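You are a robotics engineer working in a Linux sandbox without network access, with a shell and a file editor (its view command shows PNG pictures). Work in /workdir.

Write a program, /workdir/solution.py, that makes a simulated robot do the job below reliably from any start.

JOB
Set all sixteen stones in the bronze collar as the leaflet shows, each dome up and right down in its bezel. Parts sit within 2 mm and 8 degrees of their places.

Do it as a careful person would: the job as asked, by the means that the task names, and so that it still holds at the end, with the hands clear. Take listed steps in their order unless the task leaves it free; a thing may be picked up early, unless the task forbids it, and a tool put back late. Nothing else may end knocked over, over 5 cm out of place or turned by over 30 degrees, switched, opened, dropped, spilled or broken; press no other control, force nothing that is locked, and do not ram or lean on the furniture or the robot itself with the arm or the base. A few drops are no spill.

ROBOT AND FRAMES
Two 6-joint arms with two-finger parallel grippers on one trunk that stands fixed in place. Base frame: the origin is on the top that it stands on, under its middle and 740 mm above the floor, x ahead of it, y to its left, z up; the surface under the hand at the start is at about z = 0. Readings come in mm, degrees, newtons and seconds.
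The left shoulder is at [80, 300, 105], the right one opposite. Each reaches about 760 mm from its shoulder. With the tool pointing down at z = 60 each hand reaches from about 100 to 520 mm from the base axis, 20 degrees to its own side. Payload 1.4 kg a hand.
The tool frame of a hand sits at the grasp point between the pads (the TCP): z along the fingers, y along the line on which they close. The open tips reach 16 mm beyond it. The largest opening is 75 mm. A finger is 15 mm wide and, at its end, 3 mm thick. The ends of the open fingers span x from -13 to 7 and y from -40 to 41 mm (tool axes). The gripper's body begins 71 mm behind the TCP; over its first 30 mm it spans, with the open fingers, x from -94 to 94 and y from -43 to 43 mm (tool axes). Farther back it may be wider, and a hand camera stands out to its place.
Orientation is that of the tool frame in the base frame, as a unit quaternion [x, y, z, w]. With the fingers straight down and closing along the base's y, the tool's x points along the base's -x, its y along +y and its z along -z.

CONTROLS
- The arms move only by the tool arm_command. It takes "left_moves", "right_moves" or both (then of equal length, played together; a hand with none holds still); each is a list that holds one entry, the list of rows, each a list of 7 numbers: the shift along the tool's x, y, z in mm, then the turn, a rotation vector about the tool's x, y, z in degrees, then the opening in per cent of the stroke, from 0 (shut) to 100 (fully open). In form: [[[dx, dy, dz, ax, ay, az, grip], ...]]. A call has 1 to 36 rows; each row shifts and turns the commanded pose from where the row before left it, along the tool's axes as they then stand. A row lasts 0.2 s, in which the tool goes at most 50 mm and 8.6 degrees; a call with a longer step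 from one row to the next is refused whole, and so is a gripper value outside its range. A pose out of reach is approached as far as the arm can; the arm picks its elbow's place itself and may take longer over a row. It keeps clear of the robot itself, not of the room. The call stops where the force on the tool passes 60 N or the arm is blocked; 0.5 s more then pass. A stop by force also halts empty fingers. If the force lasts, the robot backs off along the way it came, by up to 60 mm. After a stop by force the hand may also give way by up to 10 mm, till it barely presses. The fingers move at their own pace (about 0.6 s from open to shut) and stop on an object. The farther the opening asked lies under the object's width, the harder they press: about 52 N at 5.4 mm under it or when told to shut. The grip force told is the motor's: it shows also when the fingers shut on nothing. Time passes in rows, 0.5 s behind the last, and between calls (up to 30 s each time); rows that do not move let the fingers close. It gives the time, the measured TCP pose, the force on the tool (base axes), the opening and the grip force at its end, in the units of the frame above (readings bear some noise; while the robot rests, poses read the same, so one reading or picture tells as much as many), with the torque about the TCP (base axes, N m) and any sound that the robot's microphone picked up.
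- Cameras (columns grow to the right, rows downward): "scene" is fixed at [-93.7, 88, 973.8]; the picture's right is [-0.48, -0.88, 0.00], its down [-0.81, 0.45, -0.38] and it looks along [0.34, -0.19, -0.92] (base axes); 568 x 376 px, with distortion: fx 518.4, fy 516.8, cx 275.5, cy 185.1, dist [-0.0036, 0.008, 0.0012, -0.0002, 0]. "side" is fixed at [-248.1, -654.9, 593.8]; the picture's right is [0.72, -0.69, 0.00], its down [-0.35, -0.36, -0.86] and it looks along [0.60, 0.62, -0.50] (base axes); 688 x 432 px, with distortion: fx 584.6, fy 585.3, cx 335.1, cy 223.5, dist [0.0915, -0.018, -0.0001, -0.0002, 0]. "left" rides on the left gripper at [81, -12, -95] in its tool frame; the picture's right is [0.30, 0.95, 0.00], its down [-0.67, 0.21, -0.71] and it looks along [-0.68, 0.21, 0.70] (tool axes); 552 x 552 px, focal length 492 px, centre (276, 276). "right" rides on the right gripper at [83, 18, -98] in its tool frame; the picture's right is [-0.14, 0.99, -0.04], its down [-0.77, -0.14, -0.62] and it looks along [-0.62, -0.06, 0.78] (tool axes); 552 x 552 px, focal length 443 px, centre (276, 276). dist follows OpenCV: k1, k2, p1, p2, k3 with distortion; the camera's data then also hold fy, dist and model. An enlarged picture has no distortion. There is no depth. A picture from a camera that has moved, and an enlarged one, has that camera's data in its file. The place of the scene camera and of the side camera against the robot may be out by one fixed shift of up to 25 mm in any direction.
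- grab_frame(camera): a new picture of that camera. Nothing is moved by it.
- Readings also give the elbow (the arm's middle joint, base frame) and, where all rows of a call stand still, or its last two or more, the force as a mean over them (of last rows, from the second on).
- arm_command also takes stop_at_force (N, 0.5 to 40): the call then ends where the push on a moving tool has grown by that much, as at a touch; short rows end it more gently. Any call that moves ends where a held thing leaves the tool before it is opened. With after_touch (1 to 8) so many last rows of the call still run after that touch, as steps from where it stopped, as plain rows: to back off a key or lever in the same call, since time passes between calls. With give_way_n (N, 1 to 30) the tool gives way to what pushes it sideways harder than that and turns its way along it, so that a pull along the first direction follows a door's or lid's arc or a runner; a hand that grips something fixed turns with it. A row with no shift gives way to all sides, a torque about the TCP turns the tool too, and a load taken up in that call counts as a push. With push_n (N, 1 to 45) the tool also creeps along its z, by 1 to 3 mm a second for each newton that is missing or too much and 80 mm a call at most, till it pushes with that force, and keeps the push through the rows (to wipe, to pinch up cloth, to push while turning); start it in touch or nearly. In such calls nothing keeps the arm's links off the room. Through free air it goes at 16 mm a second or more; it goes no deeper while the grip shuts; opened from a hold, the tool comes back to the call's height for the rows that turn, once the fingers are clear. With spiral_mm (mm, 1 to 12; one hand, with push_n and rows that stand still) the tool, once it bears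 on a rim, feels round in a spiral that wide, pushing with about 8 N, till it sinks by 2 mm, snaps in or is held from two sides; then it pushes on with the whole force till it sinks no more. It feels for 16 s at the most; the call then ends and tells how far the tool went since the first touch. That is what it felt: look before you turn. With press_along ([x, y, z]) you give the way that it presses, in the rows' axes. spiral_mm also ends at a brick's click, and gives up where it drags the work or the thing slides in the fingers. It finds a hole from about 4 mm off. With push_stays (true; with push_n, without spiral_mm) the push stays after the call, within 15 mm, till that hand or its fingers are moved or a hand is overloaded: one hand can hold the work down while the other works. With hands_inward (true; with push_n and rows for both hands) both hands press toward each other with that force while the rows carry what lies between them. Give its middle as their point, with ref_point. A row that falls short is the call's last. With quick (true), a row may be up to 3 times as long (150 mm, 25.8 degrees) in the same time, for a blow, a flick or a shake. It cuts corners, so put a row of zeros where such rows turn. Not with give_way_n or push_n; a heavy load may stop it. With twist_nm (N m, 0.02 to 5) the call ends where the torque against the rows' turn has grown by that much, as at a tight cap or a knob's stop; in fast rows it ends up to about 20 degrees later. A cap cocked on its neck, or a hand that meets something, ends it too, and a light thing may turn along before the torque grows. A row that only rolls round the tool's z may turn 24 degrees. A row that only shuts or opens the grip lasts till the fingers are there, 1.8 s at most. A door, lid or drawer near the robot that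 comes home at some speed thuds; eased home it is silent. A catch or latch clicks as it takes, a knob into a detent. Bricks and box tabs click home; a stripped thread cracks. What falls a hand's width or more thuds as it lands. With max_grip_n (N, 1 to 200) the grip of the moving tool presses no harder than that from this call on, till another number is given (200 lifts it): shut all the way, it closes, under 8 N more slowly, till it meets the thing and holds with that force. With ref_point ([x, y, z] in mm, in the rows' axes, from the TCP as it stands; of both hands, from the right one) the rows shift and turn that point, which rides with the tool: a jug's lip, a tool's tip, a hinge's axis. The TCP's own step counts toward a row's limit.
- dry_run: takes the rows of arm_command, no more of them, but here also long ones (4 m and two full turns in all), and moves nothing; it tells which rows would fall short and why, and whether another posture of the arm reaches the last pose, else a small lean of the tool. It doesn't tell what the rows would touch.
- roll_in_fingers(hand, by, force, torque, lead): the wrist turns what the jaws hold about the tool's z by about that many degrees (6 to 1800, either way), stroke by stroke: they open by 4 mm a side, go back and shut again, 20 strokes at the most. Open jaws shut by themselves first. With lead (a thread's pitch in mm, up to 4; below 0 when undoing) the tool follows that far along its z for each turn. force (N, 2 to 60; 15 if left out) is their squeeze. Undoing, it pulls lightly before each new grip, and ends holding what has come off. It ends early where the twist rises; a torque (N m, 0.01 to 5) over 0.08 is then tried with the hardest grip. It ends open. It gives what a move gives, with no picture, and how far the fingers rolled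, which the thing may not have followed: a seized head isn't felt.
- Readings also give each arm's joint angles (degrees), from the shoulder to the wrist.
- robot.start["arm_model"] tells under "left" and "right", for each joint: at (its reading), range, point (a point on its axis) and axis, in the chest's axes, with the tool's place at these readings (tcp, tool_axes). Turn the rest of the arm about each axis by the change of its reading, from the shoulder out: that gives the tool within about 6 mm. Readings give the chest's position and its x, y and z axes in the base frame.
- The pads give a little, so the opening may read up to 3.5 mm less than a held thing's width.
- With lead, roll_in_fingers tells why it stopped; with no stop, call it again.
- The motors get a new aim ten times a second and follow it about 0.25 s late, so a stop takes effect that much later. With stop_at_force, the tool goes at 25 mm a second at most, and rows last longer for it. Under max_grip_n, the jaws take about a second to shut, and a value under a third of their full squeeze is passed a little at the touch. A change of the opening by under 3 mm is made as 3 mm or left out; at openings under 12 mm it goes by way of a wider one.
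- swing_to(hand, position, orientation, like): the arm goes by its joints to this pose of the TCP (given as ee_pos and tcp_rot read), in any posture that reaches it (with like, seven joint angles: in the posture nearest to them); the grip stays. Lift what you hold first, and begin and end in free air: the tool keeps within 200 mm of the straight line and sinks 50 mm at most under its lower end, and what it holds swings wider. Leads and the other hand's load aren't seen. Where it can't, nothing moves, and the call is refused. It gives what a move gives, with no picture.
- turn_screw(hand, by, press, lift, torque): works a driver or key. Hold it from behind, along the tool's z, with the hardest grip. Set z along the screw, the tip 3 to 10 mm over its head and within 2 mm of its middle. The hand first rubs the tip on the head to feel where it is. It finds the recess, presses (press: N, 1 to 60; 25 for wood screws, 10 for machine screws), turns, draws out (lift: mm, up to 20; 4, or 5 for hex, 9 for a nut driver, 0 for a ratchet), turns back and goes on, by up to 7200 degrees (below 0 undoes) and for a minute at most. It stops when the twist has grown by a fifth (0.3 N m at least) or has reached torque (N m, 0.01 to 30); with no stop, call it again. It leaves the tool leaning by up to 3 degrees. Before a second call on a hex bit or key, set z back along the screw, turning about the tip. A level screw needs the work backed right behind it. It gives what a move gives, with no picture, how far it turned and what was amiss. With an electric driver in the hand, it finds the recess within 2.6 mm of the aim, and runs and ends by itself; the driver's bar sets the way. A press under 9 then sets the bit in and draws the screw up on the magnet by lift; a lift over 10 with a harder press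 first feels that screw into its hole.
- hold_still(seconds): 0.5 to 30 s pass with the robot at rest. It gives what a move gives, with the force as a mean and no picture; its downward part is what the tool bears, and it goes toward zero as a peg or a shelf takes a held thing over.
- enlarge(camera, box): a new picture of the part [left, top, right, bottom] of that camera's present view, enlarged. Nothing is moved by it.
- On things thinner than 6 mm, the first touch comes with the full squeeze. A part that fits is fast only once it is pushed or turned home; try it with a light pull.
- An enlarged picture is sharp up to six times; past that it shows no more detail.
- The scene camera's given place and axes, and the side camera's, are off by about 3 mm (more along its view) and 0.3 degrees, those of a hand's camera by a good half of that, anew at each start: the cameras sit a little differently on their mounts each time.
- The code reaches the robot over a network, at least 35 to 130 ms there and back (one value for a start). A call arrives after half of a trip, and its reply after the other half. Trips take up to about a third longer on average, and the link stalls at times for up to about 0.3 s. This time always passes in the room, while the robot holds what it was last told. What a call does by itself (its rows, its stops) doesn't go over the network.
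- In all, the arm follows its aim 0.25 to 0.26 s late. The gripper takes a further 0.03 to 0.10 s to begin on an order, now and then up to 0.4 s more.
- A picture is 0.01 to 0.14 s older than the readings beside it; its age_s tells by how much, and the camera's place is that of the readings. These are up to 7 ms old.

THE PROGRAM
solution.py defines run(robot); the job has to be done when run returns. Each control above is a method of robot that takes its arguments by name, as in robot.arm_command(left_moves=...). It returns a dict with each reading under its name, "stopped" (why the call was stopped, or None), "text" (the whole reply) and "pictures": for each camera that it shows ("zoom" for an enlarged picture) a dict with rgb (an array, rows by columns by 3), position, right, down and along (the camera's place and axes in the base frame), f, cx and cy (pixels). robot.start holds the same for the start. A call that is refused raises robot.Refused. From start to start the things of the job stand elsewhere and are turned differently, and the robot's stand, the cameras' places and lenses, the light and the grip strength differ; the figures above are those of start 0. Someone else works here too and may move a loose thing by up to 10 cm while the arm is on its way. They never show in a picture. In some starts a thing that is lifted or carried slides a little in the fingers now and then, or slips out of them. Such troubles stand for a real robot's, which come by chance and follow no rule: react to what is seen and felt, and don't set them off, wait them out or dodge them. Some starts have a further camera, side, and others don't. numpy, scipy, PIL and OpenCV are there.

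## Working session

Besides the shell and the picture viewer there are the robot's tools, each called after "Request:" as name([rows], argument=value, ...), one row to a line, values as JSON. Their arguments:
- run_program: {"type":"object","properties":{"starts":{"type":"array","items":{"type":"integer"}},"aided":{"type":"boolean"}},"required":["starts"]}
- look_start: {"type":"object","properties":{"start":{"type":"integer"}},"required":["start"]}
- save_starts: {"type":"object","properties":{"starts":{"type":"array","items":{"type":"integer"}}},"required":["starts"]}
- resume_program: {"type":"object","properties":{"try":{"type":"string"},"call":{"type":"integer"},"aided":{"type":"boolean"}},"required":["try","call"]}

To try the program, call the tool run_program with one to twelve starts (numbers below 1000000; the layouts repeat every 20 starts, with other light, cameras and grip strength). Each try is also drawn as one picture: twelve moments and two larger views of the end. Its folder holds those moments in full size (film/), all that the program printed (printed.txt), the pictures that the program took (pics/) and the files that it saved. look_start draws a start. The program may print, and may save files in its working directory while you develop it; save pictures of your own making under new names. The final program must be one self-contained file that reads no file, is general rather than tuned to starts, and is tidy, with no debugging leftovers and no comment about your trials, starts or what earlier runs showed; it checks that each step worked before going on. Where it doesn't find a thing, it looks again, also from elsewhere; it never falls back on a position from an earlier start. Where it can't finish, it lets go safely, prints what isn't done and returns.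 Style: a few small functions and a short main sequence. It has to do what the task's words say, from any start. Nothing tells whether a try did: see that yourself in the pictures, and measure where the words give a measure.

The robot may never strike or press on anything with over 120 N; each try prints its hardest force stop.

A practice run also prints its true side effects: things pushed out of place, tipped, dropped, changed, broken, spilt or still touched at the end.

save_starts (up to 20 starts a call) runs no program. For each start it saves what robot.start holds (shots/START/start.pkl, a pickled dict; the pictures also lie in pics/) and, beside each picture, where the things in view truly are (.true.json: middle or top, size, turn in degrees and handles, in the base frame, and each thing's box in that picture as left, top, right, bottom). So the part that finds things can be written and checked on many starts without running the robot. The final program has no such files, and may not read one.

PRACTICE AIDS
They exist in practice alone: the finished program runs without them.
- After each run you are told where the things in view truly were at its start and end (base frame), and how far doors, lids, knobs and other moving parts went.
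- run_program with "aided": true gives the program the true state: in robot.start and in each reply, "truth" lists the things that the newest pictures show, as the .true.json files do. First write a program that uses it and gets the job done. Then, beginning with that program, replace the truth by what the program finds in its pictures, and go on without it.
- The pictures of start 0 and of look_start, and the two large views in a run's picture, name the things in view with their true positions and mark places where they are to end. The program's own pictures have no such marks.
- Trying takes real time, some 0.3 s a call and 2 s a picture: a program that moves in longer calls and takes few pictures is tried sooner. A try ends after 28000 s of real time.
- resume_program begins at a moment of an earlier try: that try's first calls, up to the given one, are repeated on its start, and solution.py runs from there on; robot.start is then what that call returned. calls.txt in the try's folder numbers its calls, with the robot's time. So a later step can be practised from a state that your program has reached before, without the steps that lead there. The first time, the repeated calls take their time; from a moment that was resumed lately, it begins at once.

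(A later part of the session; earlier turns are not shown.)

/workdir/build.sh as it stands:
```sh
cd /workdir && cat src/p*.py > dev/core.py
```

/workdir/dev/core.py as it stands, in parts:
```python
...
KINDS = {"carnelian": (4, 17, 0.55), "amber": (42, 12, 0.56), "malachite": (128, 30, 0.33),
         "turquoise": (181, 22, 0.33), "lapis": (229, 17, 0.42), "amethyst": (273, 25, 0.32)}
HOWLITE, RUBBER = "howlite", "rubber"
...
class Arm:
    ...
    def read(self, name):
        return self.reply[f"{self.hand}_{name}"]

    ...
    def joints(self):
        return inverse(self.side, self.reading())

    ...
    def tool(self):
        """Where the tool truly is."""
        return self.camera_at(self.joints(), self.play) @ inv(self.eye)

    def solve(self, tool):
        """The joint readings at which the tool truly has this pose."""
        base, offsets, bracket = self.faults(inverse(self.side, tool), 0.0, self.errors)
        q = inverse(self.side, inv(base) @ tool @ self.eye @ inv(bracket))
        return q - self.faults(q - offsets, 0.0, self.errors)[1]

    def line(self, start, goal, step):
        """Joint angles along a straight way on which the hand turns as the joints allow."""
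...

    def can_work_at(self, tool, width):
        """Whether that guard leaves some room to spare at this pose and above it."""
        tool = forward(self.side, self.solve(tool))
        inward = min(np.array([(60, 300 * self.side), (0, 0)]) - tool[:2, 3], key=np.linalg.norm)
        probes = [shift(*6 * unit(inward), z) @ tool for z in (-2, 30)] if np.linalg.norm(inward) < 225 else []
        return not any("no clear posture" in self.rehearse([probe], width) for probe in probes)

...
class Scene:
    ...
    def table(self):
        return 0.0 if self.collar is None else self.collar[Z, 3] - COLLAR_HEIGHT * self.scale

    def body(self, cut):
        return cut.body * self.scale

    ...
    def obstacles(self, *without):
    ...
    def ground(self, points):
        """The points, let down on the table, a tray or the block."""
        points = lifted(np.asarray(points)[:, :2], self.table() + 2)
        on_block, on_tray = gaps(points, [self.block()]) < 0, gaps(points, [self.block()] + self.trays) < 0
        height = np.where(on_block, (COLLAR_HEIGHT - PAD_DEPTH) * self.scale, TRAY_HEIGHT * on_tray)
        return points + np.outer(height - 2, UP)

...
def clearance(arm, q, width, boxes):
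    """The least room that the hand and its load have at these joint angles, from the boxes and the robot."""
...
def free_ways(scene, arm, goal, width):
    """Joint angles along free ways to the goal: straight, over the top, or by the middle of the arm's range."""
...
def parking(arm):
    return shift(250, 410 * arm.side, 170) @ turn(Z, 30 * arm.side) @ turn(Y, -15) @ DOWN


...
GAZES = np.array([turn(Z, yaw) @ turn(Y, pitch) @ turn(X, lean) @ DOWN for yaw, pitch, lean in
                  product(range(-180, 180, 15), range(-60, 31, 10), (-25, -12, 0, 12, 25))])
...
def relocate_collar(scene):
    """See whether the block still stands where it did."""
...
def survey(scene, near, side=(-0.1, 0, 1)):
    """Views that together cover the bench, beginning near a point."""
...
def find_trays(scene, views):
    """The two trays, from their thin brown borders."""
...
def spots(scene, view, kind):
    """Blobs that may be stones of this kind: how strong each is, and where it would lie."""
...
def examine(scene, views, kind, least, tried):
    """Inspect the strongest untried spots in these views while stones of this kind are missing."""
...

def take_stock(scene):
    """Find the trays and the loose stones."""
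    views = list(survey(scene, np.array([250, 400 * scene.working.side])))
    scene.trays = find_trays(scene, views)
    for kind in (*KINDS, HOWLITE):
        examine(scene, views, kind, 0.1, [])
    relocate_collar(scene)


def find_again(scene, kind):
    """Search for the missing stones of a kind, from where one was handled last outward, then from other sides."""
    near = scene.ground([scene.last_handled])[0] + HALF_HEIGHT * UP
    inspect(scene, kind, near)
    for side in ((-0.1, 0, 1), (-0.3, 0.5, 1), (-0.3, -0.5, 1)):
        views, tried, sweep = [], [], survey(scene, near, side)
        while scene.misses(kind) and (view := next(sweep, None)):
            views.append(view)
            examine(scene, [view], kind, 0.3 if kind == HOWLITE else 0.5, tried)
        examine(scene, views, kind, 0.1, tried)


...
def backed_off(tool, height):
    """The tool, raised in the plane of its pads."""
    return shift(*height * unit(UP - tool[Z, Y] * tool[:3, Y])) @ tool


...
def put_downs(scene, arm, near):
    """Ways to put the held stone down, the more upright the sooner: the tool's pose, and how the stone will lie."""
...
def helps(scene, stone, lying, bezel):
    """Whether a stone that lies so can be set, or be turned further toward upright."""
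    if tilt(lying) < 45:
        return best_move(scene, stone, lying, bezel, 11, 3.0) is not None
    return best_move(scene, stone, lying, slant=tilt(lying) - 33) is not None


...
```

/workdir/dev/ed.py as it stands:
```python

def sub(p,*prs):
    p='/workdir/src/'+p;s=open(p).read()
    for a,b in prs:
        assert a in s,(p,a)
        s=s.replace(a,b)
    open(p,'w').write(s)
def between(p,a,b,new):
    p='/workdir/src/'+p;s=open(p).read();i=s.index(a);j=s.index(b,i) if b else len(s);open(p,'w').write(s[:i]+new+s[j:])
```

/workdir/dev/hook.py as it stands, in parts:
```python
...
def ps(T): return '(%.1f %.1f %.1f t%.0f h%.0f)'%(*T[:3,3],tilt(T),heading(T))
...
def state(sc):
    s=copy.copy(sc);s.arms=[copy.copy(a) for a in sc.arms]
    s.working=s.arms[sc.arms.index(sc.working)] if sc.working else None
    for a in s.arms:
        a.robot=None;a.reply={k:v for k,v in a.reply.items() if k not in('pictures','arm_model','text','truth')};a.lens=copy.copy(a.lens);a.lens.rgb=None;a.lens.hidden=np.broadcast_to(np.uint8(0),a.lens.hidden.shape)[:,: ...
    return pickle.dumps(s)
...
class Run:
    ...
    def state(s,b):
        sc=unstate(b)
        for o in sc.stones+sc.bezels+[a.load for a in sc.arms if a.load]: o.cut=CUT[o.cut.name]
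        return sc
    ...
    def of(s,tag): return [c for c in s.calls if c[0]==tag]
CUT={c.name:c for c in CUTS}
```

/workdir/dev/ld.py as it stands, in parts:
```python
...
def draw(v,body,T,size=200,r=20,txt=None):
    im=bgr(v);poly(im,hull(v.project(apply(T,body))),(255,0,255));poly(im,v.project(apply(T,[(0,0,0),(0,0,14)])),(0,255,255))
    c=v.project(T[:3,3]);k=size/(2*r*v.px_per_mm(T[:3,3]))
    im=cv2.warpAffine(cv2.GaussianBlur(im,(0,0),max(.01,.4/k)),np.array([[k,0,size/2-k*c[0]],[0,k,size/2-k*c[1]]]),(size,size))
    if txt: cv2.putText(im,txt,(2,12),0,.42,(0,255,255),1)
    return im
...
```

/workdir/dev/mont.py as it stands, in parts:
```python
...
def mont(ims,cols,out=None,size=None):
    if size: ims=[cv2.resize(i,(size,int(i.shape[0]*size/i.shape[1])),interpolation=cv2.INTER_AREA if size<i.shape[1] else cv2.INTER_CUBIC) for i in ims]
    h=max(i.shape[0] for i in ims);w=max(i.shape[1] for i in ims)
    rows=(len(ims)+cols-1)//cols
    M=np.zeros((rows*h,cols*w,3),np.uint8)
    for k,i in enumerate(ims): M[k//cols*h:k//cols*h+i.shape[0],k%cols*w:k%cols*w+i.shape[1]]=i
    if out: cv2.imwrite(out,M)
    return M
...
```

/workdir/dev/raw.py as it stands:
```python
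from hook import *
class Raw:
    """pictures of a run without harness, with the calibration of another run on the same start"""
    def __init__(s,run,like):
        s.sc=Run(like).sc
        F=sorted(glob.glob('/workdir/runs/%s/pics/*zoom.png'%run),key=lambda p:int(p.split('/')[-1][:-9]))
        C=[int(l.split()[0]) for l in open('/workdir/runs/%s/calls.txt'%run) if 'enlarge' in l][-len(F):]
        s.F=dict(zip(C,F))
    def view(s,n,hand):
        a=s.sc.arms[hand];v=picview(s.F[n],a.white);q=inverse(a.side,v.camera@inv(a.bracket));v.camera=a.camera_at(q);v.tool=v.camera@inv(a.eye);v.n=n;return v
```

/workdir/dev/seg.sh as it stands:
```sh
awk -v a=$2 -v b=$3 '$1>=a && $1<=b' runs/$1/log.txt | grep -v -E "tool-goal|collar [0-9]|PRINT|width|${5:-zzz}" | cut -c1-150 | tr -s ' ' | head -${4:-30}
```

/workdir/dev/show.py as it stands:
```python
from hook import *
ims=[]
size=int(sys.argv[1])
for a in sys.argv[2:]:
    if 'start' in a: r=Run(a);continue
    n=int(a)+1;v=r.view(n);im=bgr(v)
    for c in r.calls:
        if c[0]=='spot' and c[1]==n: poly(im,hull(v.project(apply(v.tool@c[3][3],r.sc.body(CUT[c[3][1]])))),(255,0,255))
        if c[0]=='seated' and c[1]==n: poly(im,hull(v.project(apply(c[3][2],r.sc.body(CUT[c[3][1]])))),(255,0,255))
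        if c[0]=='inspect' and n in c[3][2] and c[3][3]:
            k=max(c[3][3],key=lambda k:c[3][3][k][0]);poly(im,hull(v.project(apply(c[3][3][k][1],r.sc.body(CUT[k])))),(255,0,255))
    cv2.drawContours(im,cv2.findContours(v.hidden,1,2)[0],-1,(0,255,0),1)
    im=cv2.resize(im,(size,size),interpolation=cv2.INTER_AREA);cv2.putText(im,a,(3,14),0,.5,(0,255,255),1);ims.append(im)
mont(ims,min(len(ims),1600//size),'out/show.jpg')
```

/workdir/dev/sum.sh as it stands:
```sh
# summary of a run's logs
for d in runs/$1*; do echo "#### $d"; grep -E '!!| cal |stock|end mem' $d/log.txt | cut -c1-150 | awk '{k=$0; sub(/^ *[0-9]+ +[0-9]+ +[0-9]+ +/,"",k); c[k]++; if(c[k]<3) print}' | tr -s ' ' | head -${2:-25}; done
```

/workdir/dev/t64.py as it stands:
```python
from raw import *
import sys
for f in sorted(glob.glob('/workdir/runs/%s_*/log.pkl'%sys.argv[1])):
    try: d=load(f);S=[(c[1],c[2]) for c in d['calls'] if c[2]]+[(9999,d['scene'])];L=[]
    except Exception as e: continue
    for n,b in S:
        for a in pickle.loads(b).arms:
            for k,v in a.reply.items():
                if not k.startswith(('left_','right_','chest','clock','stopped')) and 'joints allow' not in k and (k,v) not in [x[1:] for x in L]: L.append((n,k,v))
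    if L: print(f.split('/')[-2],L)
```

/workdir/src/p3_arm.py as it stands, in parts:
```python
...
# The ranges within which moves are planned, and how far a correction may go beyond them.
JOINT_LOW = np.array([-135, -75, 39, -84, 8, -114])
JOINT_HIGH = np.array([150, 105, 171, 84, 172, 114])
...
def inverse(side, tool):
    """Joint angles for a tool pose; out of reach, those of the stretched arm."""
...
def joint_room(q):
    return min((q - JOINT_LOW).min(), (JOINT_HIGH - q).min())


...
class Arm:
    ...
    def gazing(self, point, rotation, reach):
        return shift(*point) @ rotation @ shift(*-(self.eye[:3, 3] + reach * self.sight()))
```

```bash
cd /workdir && sh dev/seg.sh 032_start273 715 800 30; cat > dev/t69.py <<'E'
from raw import *
r=Run('032_start244');sc=r.state(r.of('stock')[1][2]);a=sc.working;q=a.joints();g=np.clip(a.solve(parking(a)),JOINT_LOW,JOINT_HIGH);B=sc.obstacles()
print(a.hand,q,ps(a.tool()),clearance(a,q,75,B),g,clearance(a,g,75,B))
print(np.array([clearance(a,x,75,B) for x in a.line(q,g,25)]).round(0),len(list(free_ways(sc,a,g,75))))
print(np.array([clearance(a,x,75,B) for x in np.linspace(q,g,15)]).round(0))
E
python dev/t69.py; sed -n '175,192p' runs/032_start244/calls.txt | tr '\n' ';'; python dev/show.py 400 032_start273 $(grep -E "spot|collar" runs/032_start273/log.txt | awk '$1>720 && $1<775 && /spot/ {print $1}')
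```

```text
 727 1069 106 inspect lapis OK 4 squa (188.6 171.7 2.5 t89 h178) h6.9 d2 0.70 lead 0.31
 729 1069 106 pick left lapis-squa (188.6 171.7 2.5 t89 h178) slant 50 w 13 cost 62/58
 734 1083 106 spot lying 0.89 seen 1.00 [17.6 1.2 32.7] d [ 0.2 -1.1 0.2] [-0. 0. -1.]
 742 1093 106 spot held 0.73 seen 0.38 [ 1.6 -0. 14.6] d [ 0.6 -0. 0.5] [-0. -0. 0.]
 742 1093 106 put_down
 747 1103 106 !! TROUBLE put_down something lies where the stone was to go
 747 1103 106 recover
 749 1106 106 !! MISS [-6.9 -1.4 7.3 0.8 -0.9 0.1] [ 30. 32. 90. 76. 123. -59.] 7 lo [ 30. 32. 90. 68. 123. -59.] hi [ 30. 35. 94. 76. 
 753 1111 107 collar stays
 753 1111 107 put_down
 761 1125 108 let_go (249.7 278.5 15.1 t10 h-96) off [0.9, 0.9, 1.5]
 764 1129 108 at [250. 280. 12.55]
 764 1129 108 == advance 4 lapis-squa
 764 1129 108 find_again lapis [250. 280. 12.55]
 781 1155 114 inspect lapis OK 4 squa (250.3 279.4 12.9 t1 h174) h17.2 d1 0.87 lead 0.34
 783 1155 114 pick left lapis-squa (250.3 279.4 12.9 t1 h174) slant 0 w 13 cost 9/8
 788 1168 114 spot lying 0.92 seen 1.00 [ 1.3 0.9 36.7] d [0.6 0.6 0.2] [-0. -0. 0.]
 795 1176 114 spot held 0.98 seen 0.40 [ 0.8 0. 14.5] d [0.2 0. 0.1] [-0. 0. 0.]
 795 1176 114 set
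 800 1182 114 spot held 0.95 seen 0.41 [ 1.1 -0.1 14.6] d [ 0.4 -0.1 0.1] [-0. 0. 0.]
right [-116.72  -19.84  127.85   77.08   60.13   69.41] (99.9 -498.0 143.8 t148 h0) 47.49861411743734 [-31.59 -14.25 107.18  76.76  91.44   1.78] 64.19092196203351
[35. 25. 15.  8.  4.  3.  4.  9. 17. 27. 41. 57. 61. 62. 64.] 0
[47. 34. 23. 14.  9.  6.  6.  9. 16. 25. 38. 53. 59. 61. 64.]
175 198.3 s dry_run;176 202.5 s arm_command;177 202.6 s dry_run;178 208.5 s arm_command;179 209.6 s hold_still;180 209.7 s enlarge;181 209.8 s dry_run;182 215.6 s arm_command;183 215.7 s dry_run;184 219.9 s arm_command;185 221.0 s hold_still;186 221.1 s enlarge;187 221.2 s dry_run;188 225.0 s arm_command;189 226.1 s hold_still;190 226.2 s enlarge;191 226.8 s dry_run;192 229.2 s arm_command;
```

```bash
cd /workdir && cat > dev/t70.py <<'E'
import os;os.environ['OMP_NUM_THREADS']=os.environ['OPENBLAS_NUM_THREADS']='1'
from raw import *
from multiprocessing import Pool
def job(name):
    r=Run(name);sc=r.state(r.of('advance')[0][2]);B=sc.obstacles();rng=np.random.default_rng(1);n=0;bad=[]
    while n<250:
        a=sc.arms[rng.integers(2)];p=sc.ground([[rng.uniform(130,540),a.side*rng.uniform(-200,520),0]])[0]
        T=a.gazing(p,GAZES[rng.integers(len(GAZES))],rng.choice([200,270,370]))
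        if joint_room(inverse(a.side,T))<-6: continue
        q=a.solve(T)
        if joint_room(q)<0 or clearance(a,q,75,B)<18: continue
        n+=1;a.joints=lambda:q
        if next(free_ways(sc,a,np.clip(a.solve(parking(a)),JOINT_LOW,JOINT_HIGH),75),None) is None: bad.append((name[-3:],a.hand,q.round(0),ps(T),round(clearance(a,q,75,B))))
    return bad
if __name__=='__main__':
    with Pool(2) as P_: D=sum(P_.map(job,['032_start244','032_start260','032_start278','032_start270'],1),[])
    print(len(D));[print(*d) for d in D[:25]]
E
python dev/t70.py | head -14; sed -i 's/JOINT_LOW = np.array(\[-135,/JOINT_LOW = np.array([-85,/' src/p3_arm.py; sh build.sh; python dev/t70.py
```

```text
0
0
```

```bash
cd /workdir && grep -E "carne" runs/032_start273/log.txt | grep -E "inspect|pick" | tr -s ' ' | cut -c1-120; cat > dev/t71.py <<'E'
from raw import *
r=Run('032_start273');c=[c for c in r.of('put') if c[1]==742][0];sc=r.state(c[2]);a=sc.working;b=sc.bezels[c[3][0]]
near = a.tool()[:3, 3] * (1, 0.5, 0)
for tool,ly in put_downs(sc,a,near):
    if (Arm.__setattr__(a,'can_work_at',lambda *x:True) or True) and [setattr(x,'can_work_at',lambda *x:True) for x in sc.arms] and helps(sc,a.load,ly,b): break
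q=a.solve(backed_off(tool,8));print(ps(tool),ps(ly),q,'table',sc.table(),ps(sc.collar));print([round(clearance(a,q,13,[x])) for x in sc.obstacles()]);print([(ps(inv(t[0])),t[1]) for t in sc.trays])
q=a.solve(backed_off(tool,22));print(q,a.joints())
sc2=r.state([c for c in r.of('put') if c[1]==753][0][2]);print([ps(m) for m in sc2.working.mishaps],ps(backed_off(tool,8)))
E
python dev/t71.py; sed -n '742,750p' runs/032_start273/calls.txt | tr '\n' ';'; python dev/show.py 700 032_start273 753
```

```text
 312 435 27 inspect carne OK 3 oval (361.5 -200.5 12.6 t0 h-114) h16.9 d3 0.80 lead 0.38
 326 462 30 inspect carne no 3 oval (411.2 264.1 11.3 t15 h-41) h15.6 d5 0.26 lead 0.30
 338 483 33 inspect carne no 3 oval (398.3 262.3 -0.3 t0 h157) h4.0 d15 0.16 lead 0.01
1160 1618 128 inspect carne no 1 oval (220.0 64.1 45.8 t51 h-147) h50.1 d16 0.11 lead 0.07
1176 1641 129 inspect carne OK 3 oval (388.5 246.9 13.1 t1 h-42) h17.4 d3 0.71 lead 0.30
1176 1641 129 pick left carne-oval (388.5 246.9 13.1 t1 h-42) slant 0 w 15 cost 16/10
1215 1680 130 pick right carne-oval (361.5 -200.5 12.6 t0 h-114) slant 0 w 15 cost 15/10
(398.5 239.5 22.7 t140 h82) (400.0 250.0 11.7 t0 h82) [ 29.9   36.3   95.26  65.49 122.08 -59.03] table -4.323849795477745 (268.7 -22.7 24.8 t0 h164)
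[13, 26, 161, 161, 161, 161, 63, 78, 161, 21, 109, 161, 89, 89, 111, 101, 142, 118, 161, 54, 53, 84, 63, 124, 80, 156, 105, 161, 161, 11, 63, 161, 161, 161, 161, 161, 161]
[('(346.0 -244.0 -5.8 t0 h2)', array([116.6,  68.6,   9.5])), ('(328.0 280.0 -5.8 t0 h4)', array([119.2,  70.2,   9.5]))]
[ 29.88  34.89  94.05  68.1  122.09 -59.06] [ 67.31 -33.3  149.3   48.35 122.8   69.67]
['(399.0 240.8 35.6 t139 h81)'] (398.5 239.5 30.7 t140 h82)
742 1093.2 s enlarge;743 1093.6 s dry_run;744 1099.6 s arm_command;745 1101.0 s arm_command;746 1102.1 s arm_command;747 1103.1 s arm_command;748 1104.2 s arm_command;749 1106.5 s arm_command;750 1106.6 s dry_run;
```

View /workdir/out/show.jpg

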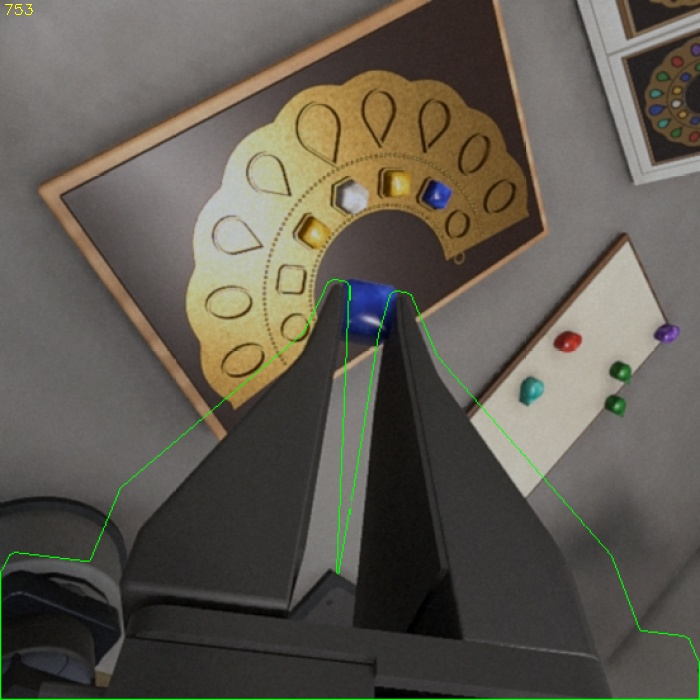

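```bash
cd /workdir && cat > dev/t72.py <<'E'
from raw import *
import sys
ims=[]
for name,ns in (('032_start273',(326,338)),):
    r=Run(name)
    for c in r.of('inspect'):
        if c[1] in ns:
            k,p,vs,F,ok=c[3];cn=list(F)[0]
            for n in vs:
                v=r.view(n);print(n,v.arm.hand,inverse(v.arm.side,v.tool).round(0),[(round(float(s),2),x.round(1)) for s,x in spots(r.state(r.of('stock')[0][2]),v,k)]);ims.append(draw(v,r.sc.body(CUT[cn]),F[cn][1],260,35,str(n)))
mont(ims,6,'out/show.jpg')
E
python dev/t72.py; for d in runs/03[012]*; do k=$(grep -o "missing \[.*\]" $d/log.txt | grep -o "'....." | cut -c2-); [ -n "$k" ] && { echo "## $d $k"; grep -E "inspect $k|stock" $d/log.txt | grep -v " no 1 " | tr -s ' ' | cut -c1-100; }; done
```

```text
319 left [ 14.  34.  68.  85.  97. -45.] [(0.88, array([416.5, 266.3,   2.7]))]
323 left [ 21.  27.  82.  80. 121.  87.] [(0.67, array([392.4, 264.9,   2.7]))]
327 left [ -1. -18. 137.  22.  80. -13.] [(0.88, array([412.3, 240.7,   2.7]))]
331 left [ 19.  23.  84.  75.  99. -71.] [(0.87, array([384.7, 236.7,   2.7]))]
335 left [ 23.  17.  95.  69. 122.  72.] [(0.97, array([396.5, 260.9,   2.7]))]
339 left [ -7. -15. 134.  28.  67. -30.] [(0.93, array([406.1, 237.4,   2.7]))]
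## runs/031_start242 amber
 356 514 36 inspect amber no 3 squa (286.7 -300.7 24.4 t88 h-32) h28.2 d12 0.26 lead 0.02
 370 538 40 inspect amber OK 3 squa (329.6 136.9 12.9 t0 h-133) h16.7 d2 0.78 lead 0.25
 388 564 46 inspect amber no 3 squa (359.0 -161.2 29.9 t0 h75) h33.7 d19 0.32 lead 0.05
 404 591 52 inspect amber no 3 squa (375.8 -212.8 24.4 t3 h-85) h28.1 d10 0.29 lead 0.13
 416 612 55 inspect amber no 3 squa (355.2 -215.3 26.7 t45 h91) h30.4 d8 0.26 lead 0.03
 436 647 61 inspect amber no 5 squa (327.6 -151.3 31.5 t52 h-39) h35.3 d17 0.33 lead 0.19
 448 668 64 inspect amber no 3 squa (372.5 -36.4 33.9 t2 h174) h37.6 d4 0.33 lead 0.02
 679 1079 134 stock 15 trays 2 missing ['amber']
 727 1135 136 inspect amber no 3 squa (300.6 -94.8 35.2 t57 h-86) h39.0 d3 0.31 lead 0.05
 752 1176 138 inspect amber OK 3 squa (265.1 -338.8 13.3 t0 h36) h17.1 d2 0.74 lead 0.35
## runs/031_start244 howli
 180 199 16 !! TROUBLE take_stock a move fell short
 180 199 16 PRINT take_stock: a move fell short
 563 808 100 inspect howli no 3 hexa (245.3 401.2 -4.7 t32 h179) h3.2 d13 0.24 lead 0.01
 577 837 103 inspect howli no 3 hexa (468.3 -122.1 5.3 t89 h-169) h13.1 d12 0.33 lead 0.07
 595 870 109 inspect howli no 3 hexa (250.6 401.5 -3.2 t0 h-0) h4.6 d23 0.25 lead 0.19
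 617 904 118 stock 15 trays 2 missing ['howlite']
 637 928 120 inspect howli OK 3 hexa (426.0 -108.2 9.3 t0 h-177) h17.1 d2 0.84 lead 0.36
## runs/031_start248 turqu
 430 604 57 inspect turqu OK 3 drop (174.1 210.9 7.4 t2 h-101) h9.5 d5 0.76 lead 0.49
 539 793 95 stock 15 trays 2 missing ['turquoise']
 988 1301 112 inspect turqu OK 3 drop (231.4 171.7 15.4 t0 h-97) h17.5 d5 0.75 lead 0.38
## runs/032_start260 howli
 515 779 91 inspect howli no 3 hexa (357.3 262.4 16.4 t73 h-47) h13.3 d7 0.25 lead 0.03
 529 806 95 inspect howli no 3 hexa (271.2 -247.6 9.3 t50 h143) h6.2 d11 0.20 lead 0.02
 541 826 98 inspect howli no 3 hexa (194.1 -259.1 8.3 t0 h37) h5.2 d14 0.22 lead 0.01
 559 859 104 inspect howli no 3 hexa (363.8 225.6 8.1 t0 h97) h5.0 d10 0.29 lead 0.10
 585 899 115 inspect howli no 3 hexa (193.2 -258.5 10.1 t0 h38) h7.0 d12 0.25 lead 0.12
 595 915 117 stock 15 trays 2 missing ['howlite']
 627 948 120 inspect howli no 3 hexa (359.3 267.1 7.9 t37 h-76) h4.8 d7 0.24 lead 0.03
 653 983 123 inspect howli OK 3 hexa (378.5 -267.9 21.2 t1 h-161) h18.1 d3 0.71 lead 0.38
## runs/032_start270 malac
 377 507 43 inspect malac OK 3 drop (181.8 -272.3 0.8 t90 h68) h7.5 d6 0.73 lead 0.64
 391 532 48 inspect malac OK 3 cabo (285.2 307.2 10.9 t0 h5) h17.7 d3 0.69 lead 0.22
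 403 554 53 inspect malac no 3 drop (342.1 309.0 3.8 t18 h-101) h10.5 d9 0.29 lead 0.13
 422 586 60 inspect malac OK 3 cabo (313.9 -317.0 11.1 t1 h11) h17.8 d3 0.76 lead 0.20
 546 797 102 stock 15 trays 2 missing ['malachite']
 776 1054 110 inspect malac OK 3 drop (304.1 225.5 9.7 t1 h-97) h16.5 d2 0.77 lead 0.44
1061 1358 119 inspect malac OK 3 drop (147.1 -181.4 0.5 t90 h-7) h7.2 d3 0.80 lead 0.71
1104 1417 123 inspect malac OK 3 drop (201.2 219.4 10.1 t1 h70) h16.9 d1 0.74 lead 0.40
## runs/032_start273 carne
 312 435 27 inspect carne OK 3 oval (361.5 -200.5 12.6 t0 h-114) h16.9 d3 0.80 lead 0.38
 326 462 30 inspect carne no 3 oval (411.2 264.1 11.3 t15 h-41) h15.6 d5 0.26 lead 0.30
 338 483 33 inspect carne no 3 oval (398.3 262.3 -0.3 t0 h157) h4.0 d15 0.16 lead 0.01
 534 840 96 stock 15 trays 2 missing ['carnelian']
1176 1641 129 inspect carne OK 3 oval (388.5 246.9 13.1 t1 h-42) h17.4 d3 0.71 lead 0.30
```

View /workdir/out/show.jpg

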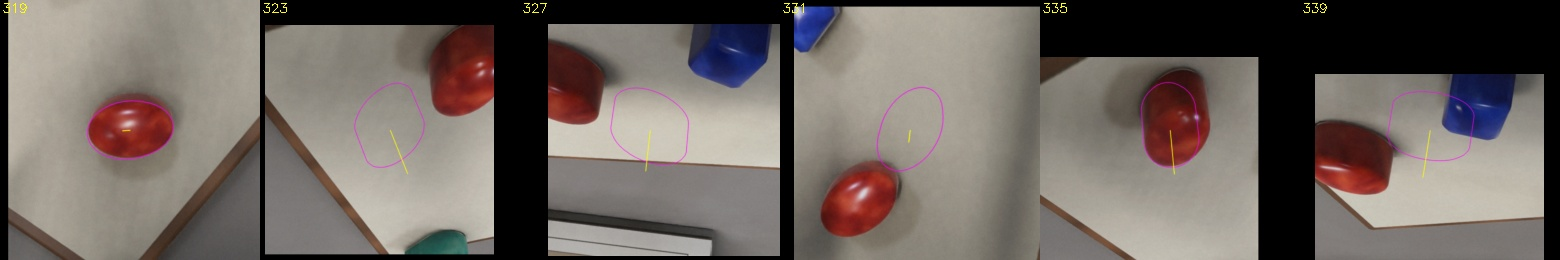

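```bash
cd /workdir && cat > /tmp/e.py <<'E'
import sys;sys.path.insert(0,'dev')
from ed import *
s=open('src/p8_survey.py').read()
i=s.index('def take_stock');j=s.index('def find_again');old=s[i:j]
s=s[:i]+s[j:].rstrip('\n')+'''


def take_stock(scene):
    """Find the trays and the loose stones, also those that are moved meanwhile."""
    views = list(survey(scene, np.array([250, 400 * scene.working.side])))
    scene.trays = find_trays(scene, views)
    for kind in (*KINDS, HOWLITE):
        examine(scene, views, kind, 0.1, [])
    relocate_collar(scene)
    for kind in filter(scene.misses, (*KINDS, HOWLITE)):
        find_again(scene, kind)


'''
open('src/p8_survey.py','w').write(s)
E
python /tmp/e.py; sh build.sh; cp -r src bak/src6; awk 'length>120 {print FILENAME": "FNR": "length}' dev/core.py; python -m pyflakes dev/core.py 2>&1 | head; cat > /tmp/u.py <<'E'
import ast,collections,re
src=open('/workdir/dev/core.py').read();t=ast.parse(src)
uses=collections.Counter(n.id for n in ast.walk(t) if isinstance(n,ast.Name) and isinstance(n.ctx,ast.Load))+collections.Counter(n.attr for n in ast.walk(t) if isinstance(n,ast.Attribute) and isinstance(n.ctx,ast.Load))
for n in ast.walk(t):
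    if isinstance(n,(ast.FunctionDef,ast.ClassDef)) and not uses[n.name] and not n.name.startswith('__'): print('def',n.name)
    if isinstance(n,ast.alias) and not uses[n.asname or n.name]: print('import',n.name)
    if isinstance(n,ast.Name) and isinstance(n.ctx,ast.Store) and not uses[n.id] and n.id!='_': print('name',n.id,n.lineno)
    if isinstance(n,ast.Attribute) and isinstance(n.ctx,ast.Store) and not uses[n.attr]: print('attr',n.attr,n.lineno)
    if isinstance(n,ast.FunctionDef):
        L={x.id for x in ast.walk(n) if isinstance(x,ast.Name) and isinstance(x.ctx,ast.Load)}
        for x in ast.walk(n):
            nm=x.id if isinstance(x,ast.Name) and isinstance(x.ctx,ast.Store) else x.arg if isinstance(x,ast.arg) else None
            if nm and nm not in L and nm not in('_','self'): print('local',n.name,nm)
        if n.end_lineno-n.lineno>28: print('long',n.name,n.end_lineno-n.lineno)
print(re.findall(r'.*(?:open\(|truth|print\().*',src))
E
python /tmp/u.py; wc -l dev/core.py
```

```text
python3.13: No module named pyflakes
def run
local scan score
local scan score
['            print(f"{bezel.kind} {bezel.cut.name}: {trouble}")', '            print(f"{step.__name__}: {trouble}")', '    print("All sixteen stones are set." if done else f"Not done. Not set or not checked: {\', \'.join(left) or \'all\'}.")']
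1823 dev/core.py
```

Request:
run_program(starts=[203,206,212,273,284,209])

```text
start 203: the program ran to its end; ended at 1652 s after 1276 calls; force stops 0; side effects: none; picture: runs/033_start203/film.png
truly, at the start (base frame, mm): collar setting block middle [323.0, -13.0, 11.0], turned -87.0 degrees; carnelian oval middle [450.0, -259.0, 8.0], turned -73.0 degrees; amethyst oval middle [413.0, -338.0, 0.0], turned 46.0 degrees; malachite drop middle [271.0, 205.0, 8.0], turned 14.0 degrees; turquoise drop middle [305.0, -312.0, 8.0], turned 178.0 degrees; large lapis drop middle [348.0, 312.0, 0.0], turned 79.0 degrees; turquoise drop middle [313.0, -262.0, 8.0], turned 175.0 degrees; malachite drop middle [254.0, -208.0, 8.0], turned -14.0 degrees; amethyst oval middle [427.0, 262.0, 8.0], turned 147.0 degrees; carnelian oval middle [195.0, 163.0, 0.0], turned 173.0 degrees; malachite cabochon middle [359.0, -218.0, 8.0], turned -72.0 degrees; lapis square middle [461.0, -335.0, 0.0], turned -130.0 degrees; amber square middle [282.0, 308.0, 3.0], turned -39.0 degrees; howlite hexagon middle [366.0, -350.0, 1.0], turned 28.0 degrees; amber square middle [359.0, 186.0, 8.0], turned 5.0 degrees; lapis square middle [237.0, 176.0, 8.0], turned 90.0 degrees
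truly, at the end (base frame, mm): collar setting block middle [323.0, -13.0, 11.0], turned -87.0 degrees; carnelian oval middle [372.0, -121.0, 33.0], turned -3.0 degrees; amethyst oval middle [332.0, -112.0, 33.0], turned 156.0 degrees; malachite drop middle [299.0, -89.0, 33.0], turned -46.0 degrees; turquoise drop middle [272.0, 24.0, 33.0], turned -108.0 degrees; large lapis drop middle [266.0, -16.0, 33.0], turned -87.0 degrees; turquoise drop middle [276.0, -55.0, 33.0], turned -66.0 degrees; malachite drop middle [292.0, 60.0, 33.0], turned -130.0 degrees; amethyst oval middle [323.0, 86.0, 33.0], turned 30.0 degrees; carnelian oval middle [360.0, 99.0, 33.0], turned -171.0 degrees; malachite cabochon middle [370.0, -81.0, 33.0], turned 39.0 degrees; lapis square middle [339.0, -70.0, 33.0], turned -33.0 degrees; amber square middle [316.0, -45.0, 33.0], turned 120.0 degrees; howlite hexagon middle [307.0, -14.0, 33.0], turned -147.0 degrees; amber square middle [313.0, 19.0, 33.0], turned -24.0 degrees; lapis square middle [333.0, 45.0, 33.0], turned 129.0 degrees
All sixteen stones are set.

start 206: the program ran to its end; ended at 1612 s after 1285 calls; force stops 0; side effects: none; picture: runs/033_start206/film.png
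truly, at the start (base frame, mm): collar setting block middle [287.0, -12.0, 13.0], turned 171.0 degrees; carnelian oval middle [339.0, -240.0, 10.0], turned 11.0 degrees; amethyst oval middle [412.0, 215.0, 10.0], turned 96.0 degrees; malachite drop middle [400.0, -259.0, 10.0], turned -28.0 degrees; turquoise drop middle [287.0, -181.0, 1.0], turned -165.0 degrees; large lapis drop middle [223.0, 325.0, 1.0], turned 0.0 degrees; turquoise drop middle [198.0, 169.0, 1.0], turned -49.0 degrees; malachite drop middle [234.0, -243.0, 10.0], turned -27.0 degrees; amethyst oval middle [440.0, 326.0, 1.0], turned 29.0 degrees; carnelian oval middle [220.0, -288.0, 10.0], turned -30.0 degrees; malachite cabochon middle [355.0, -295.0, 10.0], turned 47.0 degrees; lapis square middle [439.0, -185.0, 1.0], turned 1.0 degrees; amber square middle [228.0, 185.0, 10.0], turned 133.0 degrees; howlite hexagon middle [450.0, -229.0, 1.0], turned 44.0 degrees; amber square middle [312.0, 168.0, 1.0], turned -9.0 degrees; lapis square middle [402.0, 260.0, 10.0], turned -40.0 degrees
truly, at the end (base frame, mm): collar setting block middle [287.0, -12.0, 13.0], turned 171.0 degrees; carnelian oval middle [171.0, -37.0, 35.0], turned -105.0 degrees; amethyst oval middle [385.0, -32.0, 35.0], turned -72.0 degrees; malachite drop middle [218.0, 28.0, 35.0], turned -149.0 degrees; turquoise drop middle [256.0, 43.0, 35.0], turned -168.0 degrees; large lapis drop middle [297.0, 44.0, 35.0], turned 171.0 degrees; turquoise drop middle [335.0, 30.0, 35.0], turned 148.0 degrees; malachite drop middle [366.0, 4.0, 35.0], turned 129.0 degrees; amethyst oval middle [189.0, 0.0, 35.0], turned 54.0 degrees; carnelian oval middle [390.0, -73.0, 35.0], turned -93.0 degrees; malachite cabochon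 middle [350.0, -66.0, 35.0], turned 20.0 degrees; lapis square middle [229.0, -16.0, 35.0], turned -45.0 degrees; amber square middle [257.0, 1.0, 35.0], turned 108.0 degrees; howlite hexagon middle [290.0, 4.0, 35.0], turned 111.0 degrees; amber square middle [320.0, -8.0, 35.0], turned 54.0 degrees; lapis square middle [341.0, -34.0, 35.0], turned -153.0 degrees
All sixteen stones are set.

start 212: the program ran to its end; ended at 1797 s after 1432 calls; force stops 0; side effects: none; picture: runs/033_start212/film.png
truly, at the start (base frame, mm): collar setting block middle [292.0, 29.0, 16.0], turned -11.0 degrees; carnelian oval middle [389.0, -333.0, 13.0], turned -106.0 degrees; amethyst oval middle [257.0, -210.0, 13.0], turned -73.0 degrees; malachite drop middle [359.0, -328.0, 13.0], turned -166.0 degrees; turquoise drop middle [410.0, -279.0, 4.0], turned -42.0 degrees; large lapis drop middle [419.0, 231.0, 13.0], turned 56.0 degrees; turquoise drop middle [200.0, -178.0, 13.0], turned -74.0 degrees; malachite drop middle [275.0, 298.0, 13.0], turned 14.0 degrees; amethyst oval middle [258.0, 219.0, 13.0], turned 49.0 degrees; carnelian oval middle [460.0, 173.0, 10.0], turned 88.0 degrees; malachite cabochon middle [208.0, -225.0, 13.0], turned 14.0 degrees; lapis square middle [381.0, 193.0, 13.0], turned -83.0 degrees; amber square middle [247.0, 179.0, 13.0], turned -144.0 degrees; howlite hexagon middle [254.0, -279.0, 13.0], turned 45.0 degrees; amber square middle [208.0, -287.0, 13.0], turned 177.0 degrees; lapis square middle [398.0, 301.0, 4.0], turned -101.0 degrees
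truly, at the end (base frame, mm): collar setting block middle [292.0, 29.0, 16.0], turned -11.0 degrees; carnelian oval middle [190.0, 93.0, 38.0], turned 86.0 degrees; amethyst oval middle [194.0, 53.0, 38.0], turned -74.0 degrees; malachite drop middle [361.0, -13.0, 38.0], turned 32.0 degrees; turquoise drop middle [323.0, -27.0, 38.0], turned 11.0 degrees; large lapis drop middle [282.0, -27.0, 38.0], turned -11.0 degrees; turquoise drop middle [244.0, -12.0, 38.0], turned -31.0 degrees; malachite drop middle [212.0, 16.0, 38.0], turned -52.0 degrees; amethyst oval middle [392.0, 15.0, 38.0], turned 53.0 degrees; carnelian oval middle [411.0, 52.0, 38.0], turned 73.0 degrees; malachite cabochon middle [371.0, 60.0, 38.0], turned -76.0 degrees; lapis square middle [238.0, 53.0, 38.0], turned -65.0 degrees; amber square middle [258.0, 27.0, 38.0], turned 52.0 degrees; howlite hexagon middle [289.0, 13.0, 38.0], turned 49.0 degrees; amber square middle [323.0, 15.0, 38.0], turned -164.0 degrees; lapis square middle [352.0, 32.0, 38.0], turned 133.0 degrees
All sixteen stones are set.

start 273: the program ran to its end; ended at 1748 s after 1340 calls; force stops 0; side effects: none; picture: runs/033_start273/film.png
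truly, at the start (base frame, mm): collar setting block middle [290.0, 23.0, 11.0], turned 165.0 degrees; amethyst oval middle [462.0, -293.0, 11.0], turned -111.0 degrees; carnelian oval middle [372.0, -200.0, 11.0], turned -114.0 degrees; malachite drop middle [380.0, -311.0, 11.0], turned 168.0 degrees; turquoise drop middle [320.0, -207.0, 11.0], turned 110.0 degrees; large lapis drop middle [350.0, 225.0, 11.0], turned -11.0 degrees; turquoise drop middle [420.0, 343.0, 11.0], turned -82.0 degrees; malachite drop middle [401.0, -283.0, 11.0], turned 174.0 degrees; carnelian oval middle [417.0, 265.0, 11.0], turned 137.0 degrees; amethyst oval middle [306.0, 333.0, 11.0], turned 166.0 degrees; malachite cabochon middle [299.0, 211.0, 11.0], turned -135.0 degrees; lapis square middle [374.0, 286.0, 11.0], turned 151.0 degrees; amber square middle [340.0, -265.0, 11.0], turned 78.0 degrees; howlite hexagon middle [489.0, -223.0, 2.0], turned 77.0 degrees; amber square middle [260.0, -265.0, 11.0], turned -47.0 degrees; lapis square middle [201.0, 285.0, 1.0], turned -164.0 degrees
truly, at the end (base frame, mm): collar setting block middle [290.0, 23.0, 11.0], turned 165.0 degrees; amethyst oval middle [374.0, -39.0, 31.0], turned -98.0 degrees; carnelian oval middle [204.0, 42.0, 31.0], turned 48.0 degrees; malachite drop middle [360.0, 30.0, 31.0], turned 123.0 degrees; turquoise drop middle [267.0, 74.0, 31.0], turned -174.0 degrees; large lapis drop middle [302.0, 71.0, 31.0], turned 165.0 degrees; turquoise drop middle [335.0, 56.0, 31.0], turned 143.0 degrees; malachite drop middle [233.0, 64.0, 31.0], turned -153.0 degrees; carnelian oval middle [373.0, -4.0, 31.0], turned 101.0 degrees; amethyst oval middle [186.0, 12.0, 31.0], turned 69.0 degrees; malachite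 cabochon middle [339.0, -31.0, 31.0], turned 48.0 degrees; lapis square middle [335.0, -1.0, 31.0], turned 111.0 degrees; amber square middle [264.0, 38.0, 31.0], turned -168.0 degrees; howlite hexagon middle [294.0, 37.0, 31.0], turned 164.0 degrees; amber square middle [320.0, 23.0, 31.0], turned -132.0 degrees; lapis square middle [238.0, 25.0, 31.0], turned 129.0 degrees
All sixteen stones are set.

start 284: the program ran to its end; ended at 1692 s after 1301 calls; force stops 0; side effects: none; picture: runs/033_start284/film.png
truly, at the start (base frame, mm): collar setting block middle [299.0, 58.0, 8.0], turned -178.0 degrees; amethyst oval middle [390.0, -179.0, 7.0], turned -49.0 degrees; carnelian oval middle [385.0, -100.0, 7.0], turned -124.0 degrees; malachite drop middle [332.0, -159.0, 7.0], turned 125.0 degrees; turquoise drop middle [481.0, -227.0, -2.0], turned 160.0 degrees; large lapis drop middle [379.0, 382.0, 7.0], turned -16.0 degrees; turquoise drop middle [228.0, 344.0, -2.0], turned 48.0 degrees; malachite drop middle [286.0, -146.0, 7.0], turned -55.0 degrees; carnelian oval middle [406.0, 318.0, 7.0], turned -119.0 degrees; amethyst oval middle [451.0, 413.0, -2.0], turned -98.0 degrees; malachite cabochon middle [323.0, -237.0, -2.0], turned -54.0 degrees; lapis square middle [274.0, 385.0, 7.0], turned 54.0 degrees; amber square middle [241.0, 293.0, 7.0], turned 151.0 degrees; howlite hexagon middle [422.0, -151.0, 7.0], turned 61.0 degrees; amber square middle [450.0, -134.0, 7.0], turned 154.0 degrees; lapis square middle [343.0, 355.0, 7.0], turned -110.0 degrees
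truly, at the end (base frame, mm): collar setting block middle [299.0, 58.0, 8.0], turned -178.0 degrees; amethyst oval middle [203.0, 17.0, 27.0], turned -93.0 degrees; carnelian oval middle [212.0, 52.0, 27.0], turned 66.0 degrees; malachite drop middle [232.0, 80.0, 27.0], turned -136.0 degrees; turquoise drop middle [333.0, 102.0, 27.0], turned 161.0 degrees; large lapis drop middle [297.0, 107.0, 27.0], turned -178.0 degrees; turquoise drop middle [263.0, 100.0, 27.0], turned -158.0 degrees; malachite drop middle [363.0, 84.0, 27.0], turned 138.0 degrees; carnelian oval middle [386.0, 57.0, 27.0], turned -61.0 degrees; amethyst oval middle [397.0, 24.0, 27.0], turned 98.0 degrees; malachite cabochon middle [238.0, 18.0, 27.0], turned -80.0 degrees; lapis square middle [350.0, 48.0, 27.0], turned -52.0 degrees; amber square middle [327.0, 66.0, 27.0], turned 155.0 degrees; howlite hexagon middle [298.0, 73.0, 27.0], turned -58.0 degrees; amber square middle [271.0, 65.0, 27.0], turned 29.0 degrees; lapis square middle [249.0, 45.0, 27.0], turned 146.0 degrees
All sixteen stones are set.

start 209: the program ran to its end; ended at 2094 s after 1569 calls; force stops 0; side effects: none; picture: runs/033_start209/film.png
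truly, at the start (base frame, mm): collar setting block middle [298.0, -95.0, 13.0], turned -96.0 degrees; carnelian oval middle [177.0, -346.0, 11.0], turned 141.0 degrees; amethyst oval middle [257.0, -298.0, 3.0], turned -132.0 degrees; malachite drop middle [312.0, -423.0, 11.0], turned -155.0 degrees; turquoise drop middle [310.0, -338.0, 11.0], turned -31.0 degrees; large lapis drop middle [363.0, 196.0, 10.0], turned -174.0 degrees; turquoise drop middle [295.0, 147.0, 11.0], turned -34.0 degrees; malachite drop middle [170.0, -414.0, 11.0], turned -145.0 degrees; amethyst oval middle [333.0, 70.0, 11.0], turned 106.0 degrees; carnelian oval middle [367.0, 143.0, 11.0], turned 142.0 degrees; malachite cabochon middle [250.0, -383.0, 11.0], turned -174.0 degrees; lapis square middle [412.0, -393.0, 3.0], turned -171.0 degrees; amber square middle [320.0, 207.0, 3.0], turned -129.0 degrees; howlite hexagon middle [369.0, -431.0, 11.0], turned -42.0 degrees; amber square middle [217.0, 194.0, 3.0], turned 125.0 degrees; lapis square middle [422.0, 217.0, 3.0], turned 37.0 degrees
truly, at the end (base frame, mm): collar setting block middle [298.0, -95.0, 13.0], turned -96.0 degrees; carnelian oval middle [346.0, -4.0, 32.0], turned 180.0 degrees; amethyst oval middle [292.0, -182.0, 32.0], turned -33.0 degrees; malachite drop middle [281.0, -28.0, 32.0], turned -139.0 degrees; turquoise drop middle [259.0, -56.0, 32.0], turned -118.0 degrees; large lapis drop middle [249.0, -90.0, 32.0], turned -96.0 degrees; turquoise drop middle [252.0, -125.0, 32.0], turned -75.0 degrees; malachite drop middle [267.0, -157.0, 32.0], turned -54.0 degrees; carnelian oval middle [325.0, -196.0, 32.0], turned -12.0 degrees; malachite cabochon middle [343.0, -39.0, 32.0], turned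 -165.0 degrees; lapis square middle [315.0, -47.0, 32.0], turned -150.0 degrees; amber square middle [288.0, -123.0, 32.0], turned -159.0 degrees; howlite hexagon middle [284.0, -94.0, 32.0], turned -36.0 degrees; amber square middle [294.0, -67.0, 32.0], turned -33.0 degrees; lapis square middle [304.0, -146.0, 32.0], turned -43.0 degrees; malachite cabochon middle [329.0, -161.0, 32.0], turned -118.0 degrees
All sixteen stones are set.
```

```bash
cd /workdir && sh dev/sum.sh 033 22 | grep -v "end mem\| cal "; python dev/t64.py 033
```

```text
#### runs/033_start203
 482 753 80 stock 16 trays 2 missing []
 791 1109 87 !! TROUBLE pick the fingers did not get round the stone
 820 1152 92 !! TROUBLE pick the fingers did not get round the stone
#### runs/033_start206
 567 863 97 stock 16 trays 2 missing []
#### runs/033_start209
 576 937 113 stock 16 trays 2 missing []
1521 2042 160 !! NOT SEATED amber-squa 0.40 fl 0.31 seen 0.57 [ 0.1 0.2 0.2 0.1 -0.1 -0.1]
#### runs/033_start212
 489 752 88 !! MISS [ 4.2 -9. -3.5 1.8 1.2 -0.7] [ 8. 29. 80. 84. 104. 114.] 13 lo [-18. 19. 80. 67. 71. 43.] hi [ 8. 29. 97. 84
 578 909 115 stock 16 trays 2 missing []
1366 1739 134 !! NOT SEATED carne-oval 0.04 fl -0.51 seen 0.71 [-0.1 -0. -0. -0. 0. -0. ]
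#### runs/033_start273
 512 782 84 stock 16 trays 2 missing []
1314 1713 115 !! NOT SEATED turqu-drop 0.82 fl 0.99 seen 0.55 [ 0.1 -0.2 0.3 -0.2 -0.1 -0.6]
#### runs/033_start284
 591 902 120 stock 16 trays 2 missing []
```

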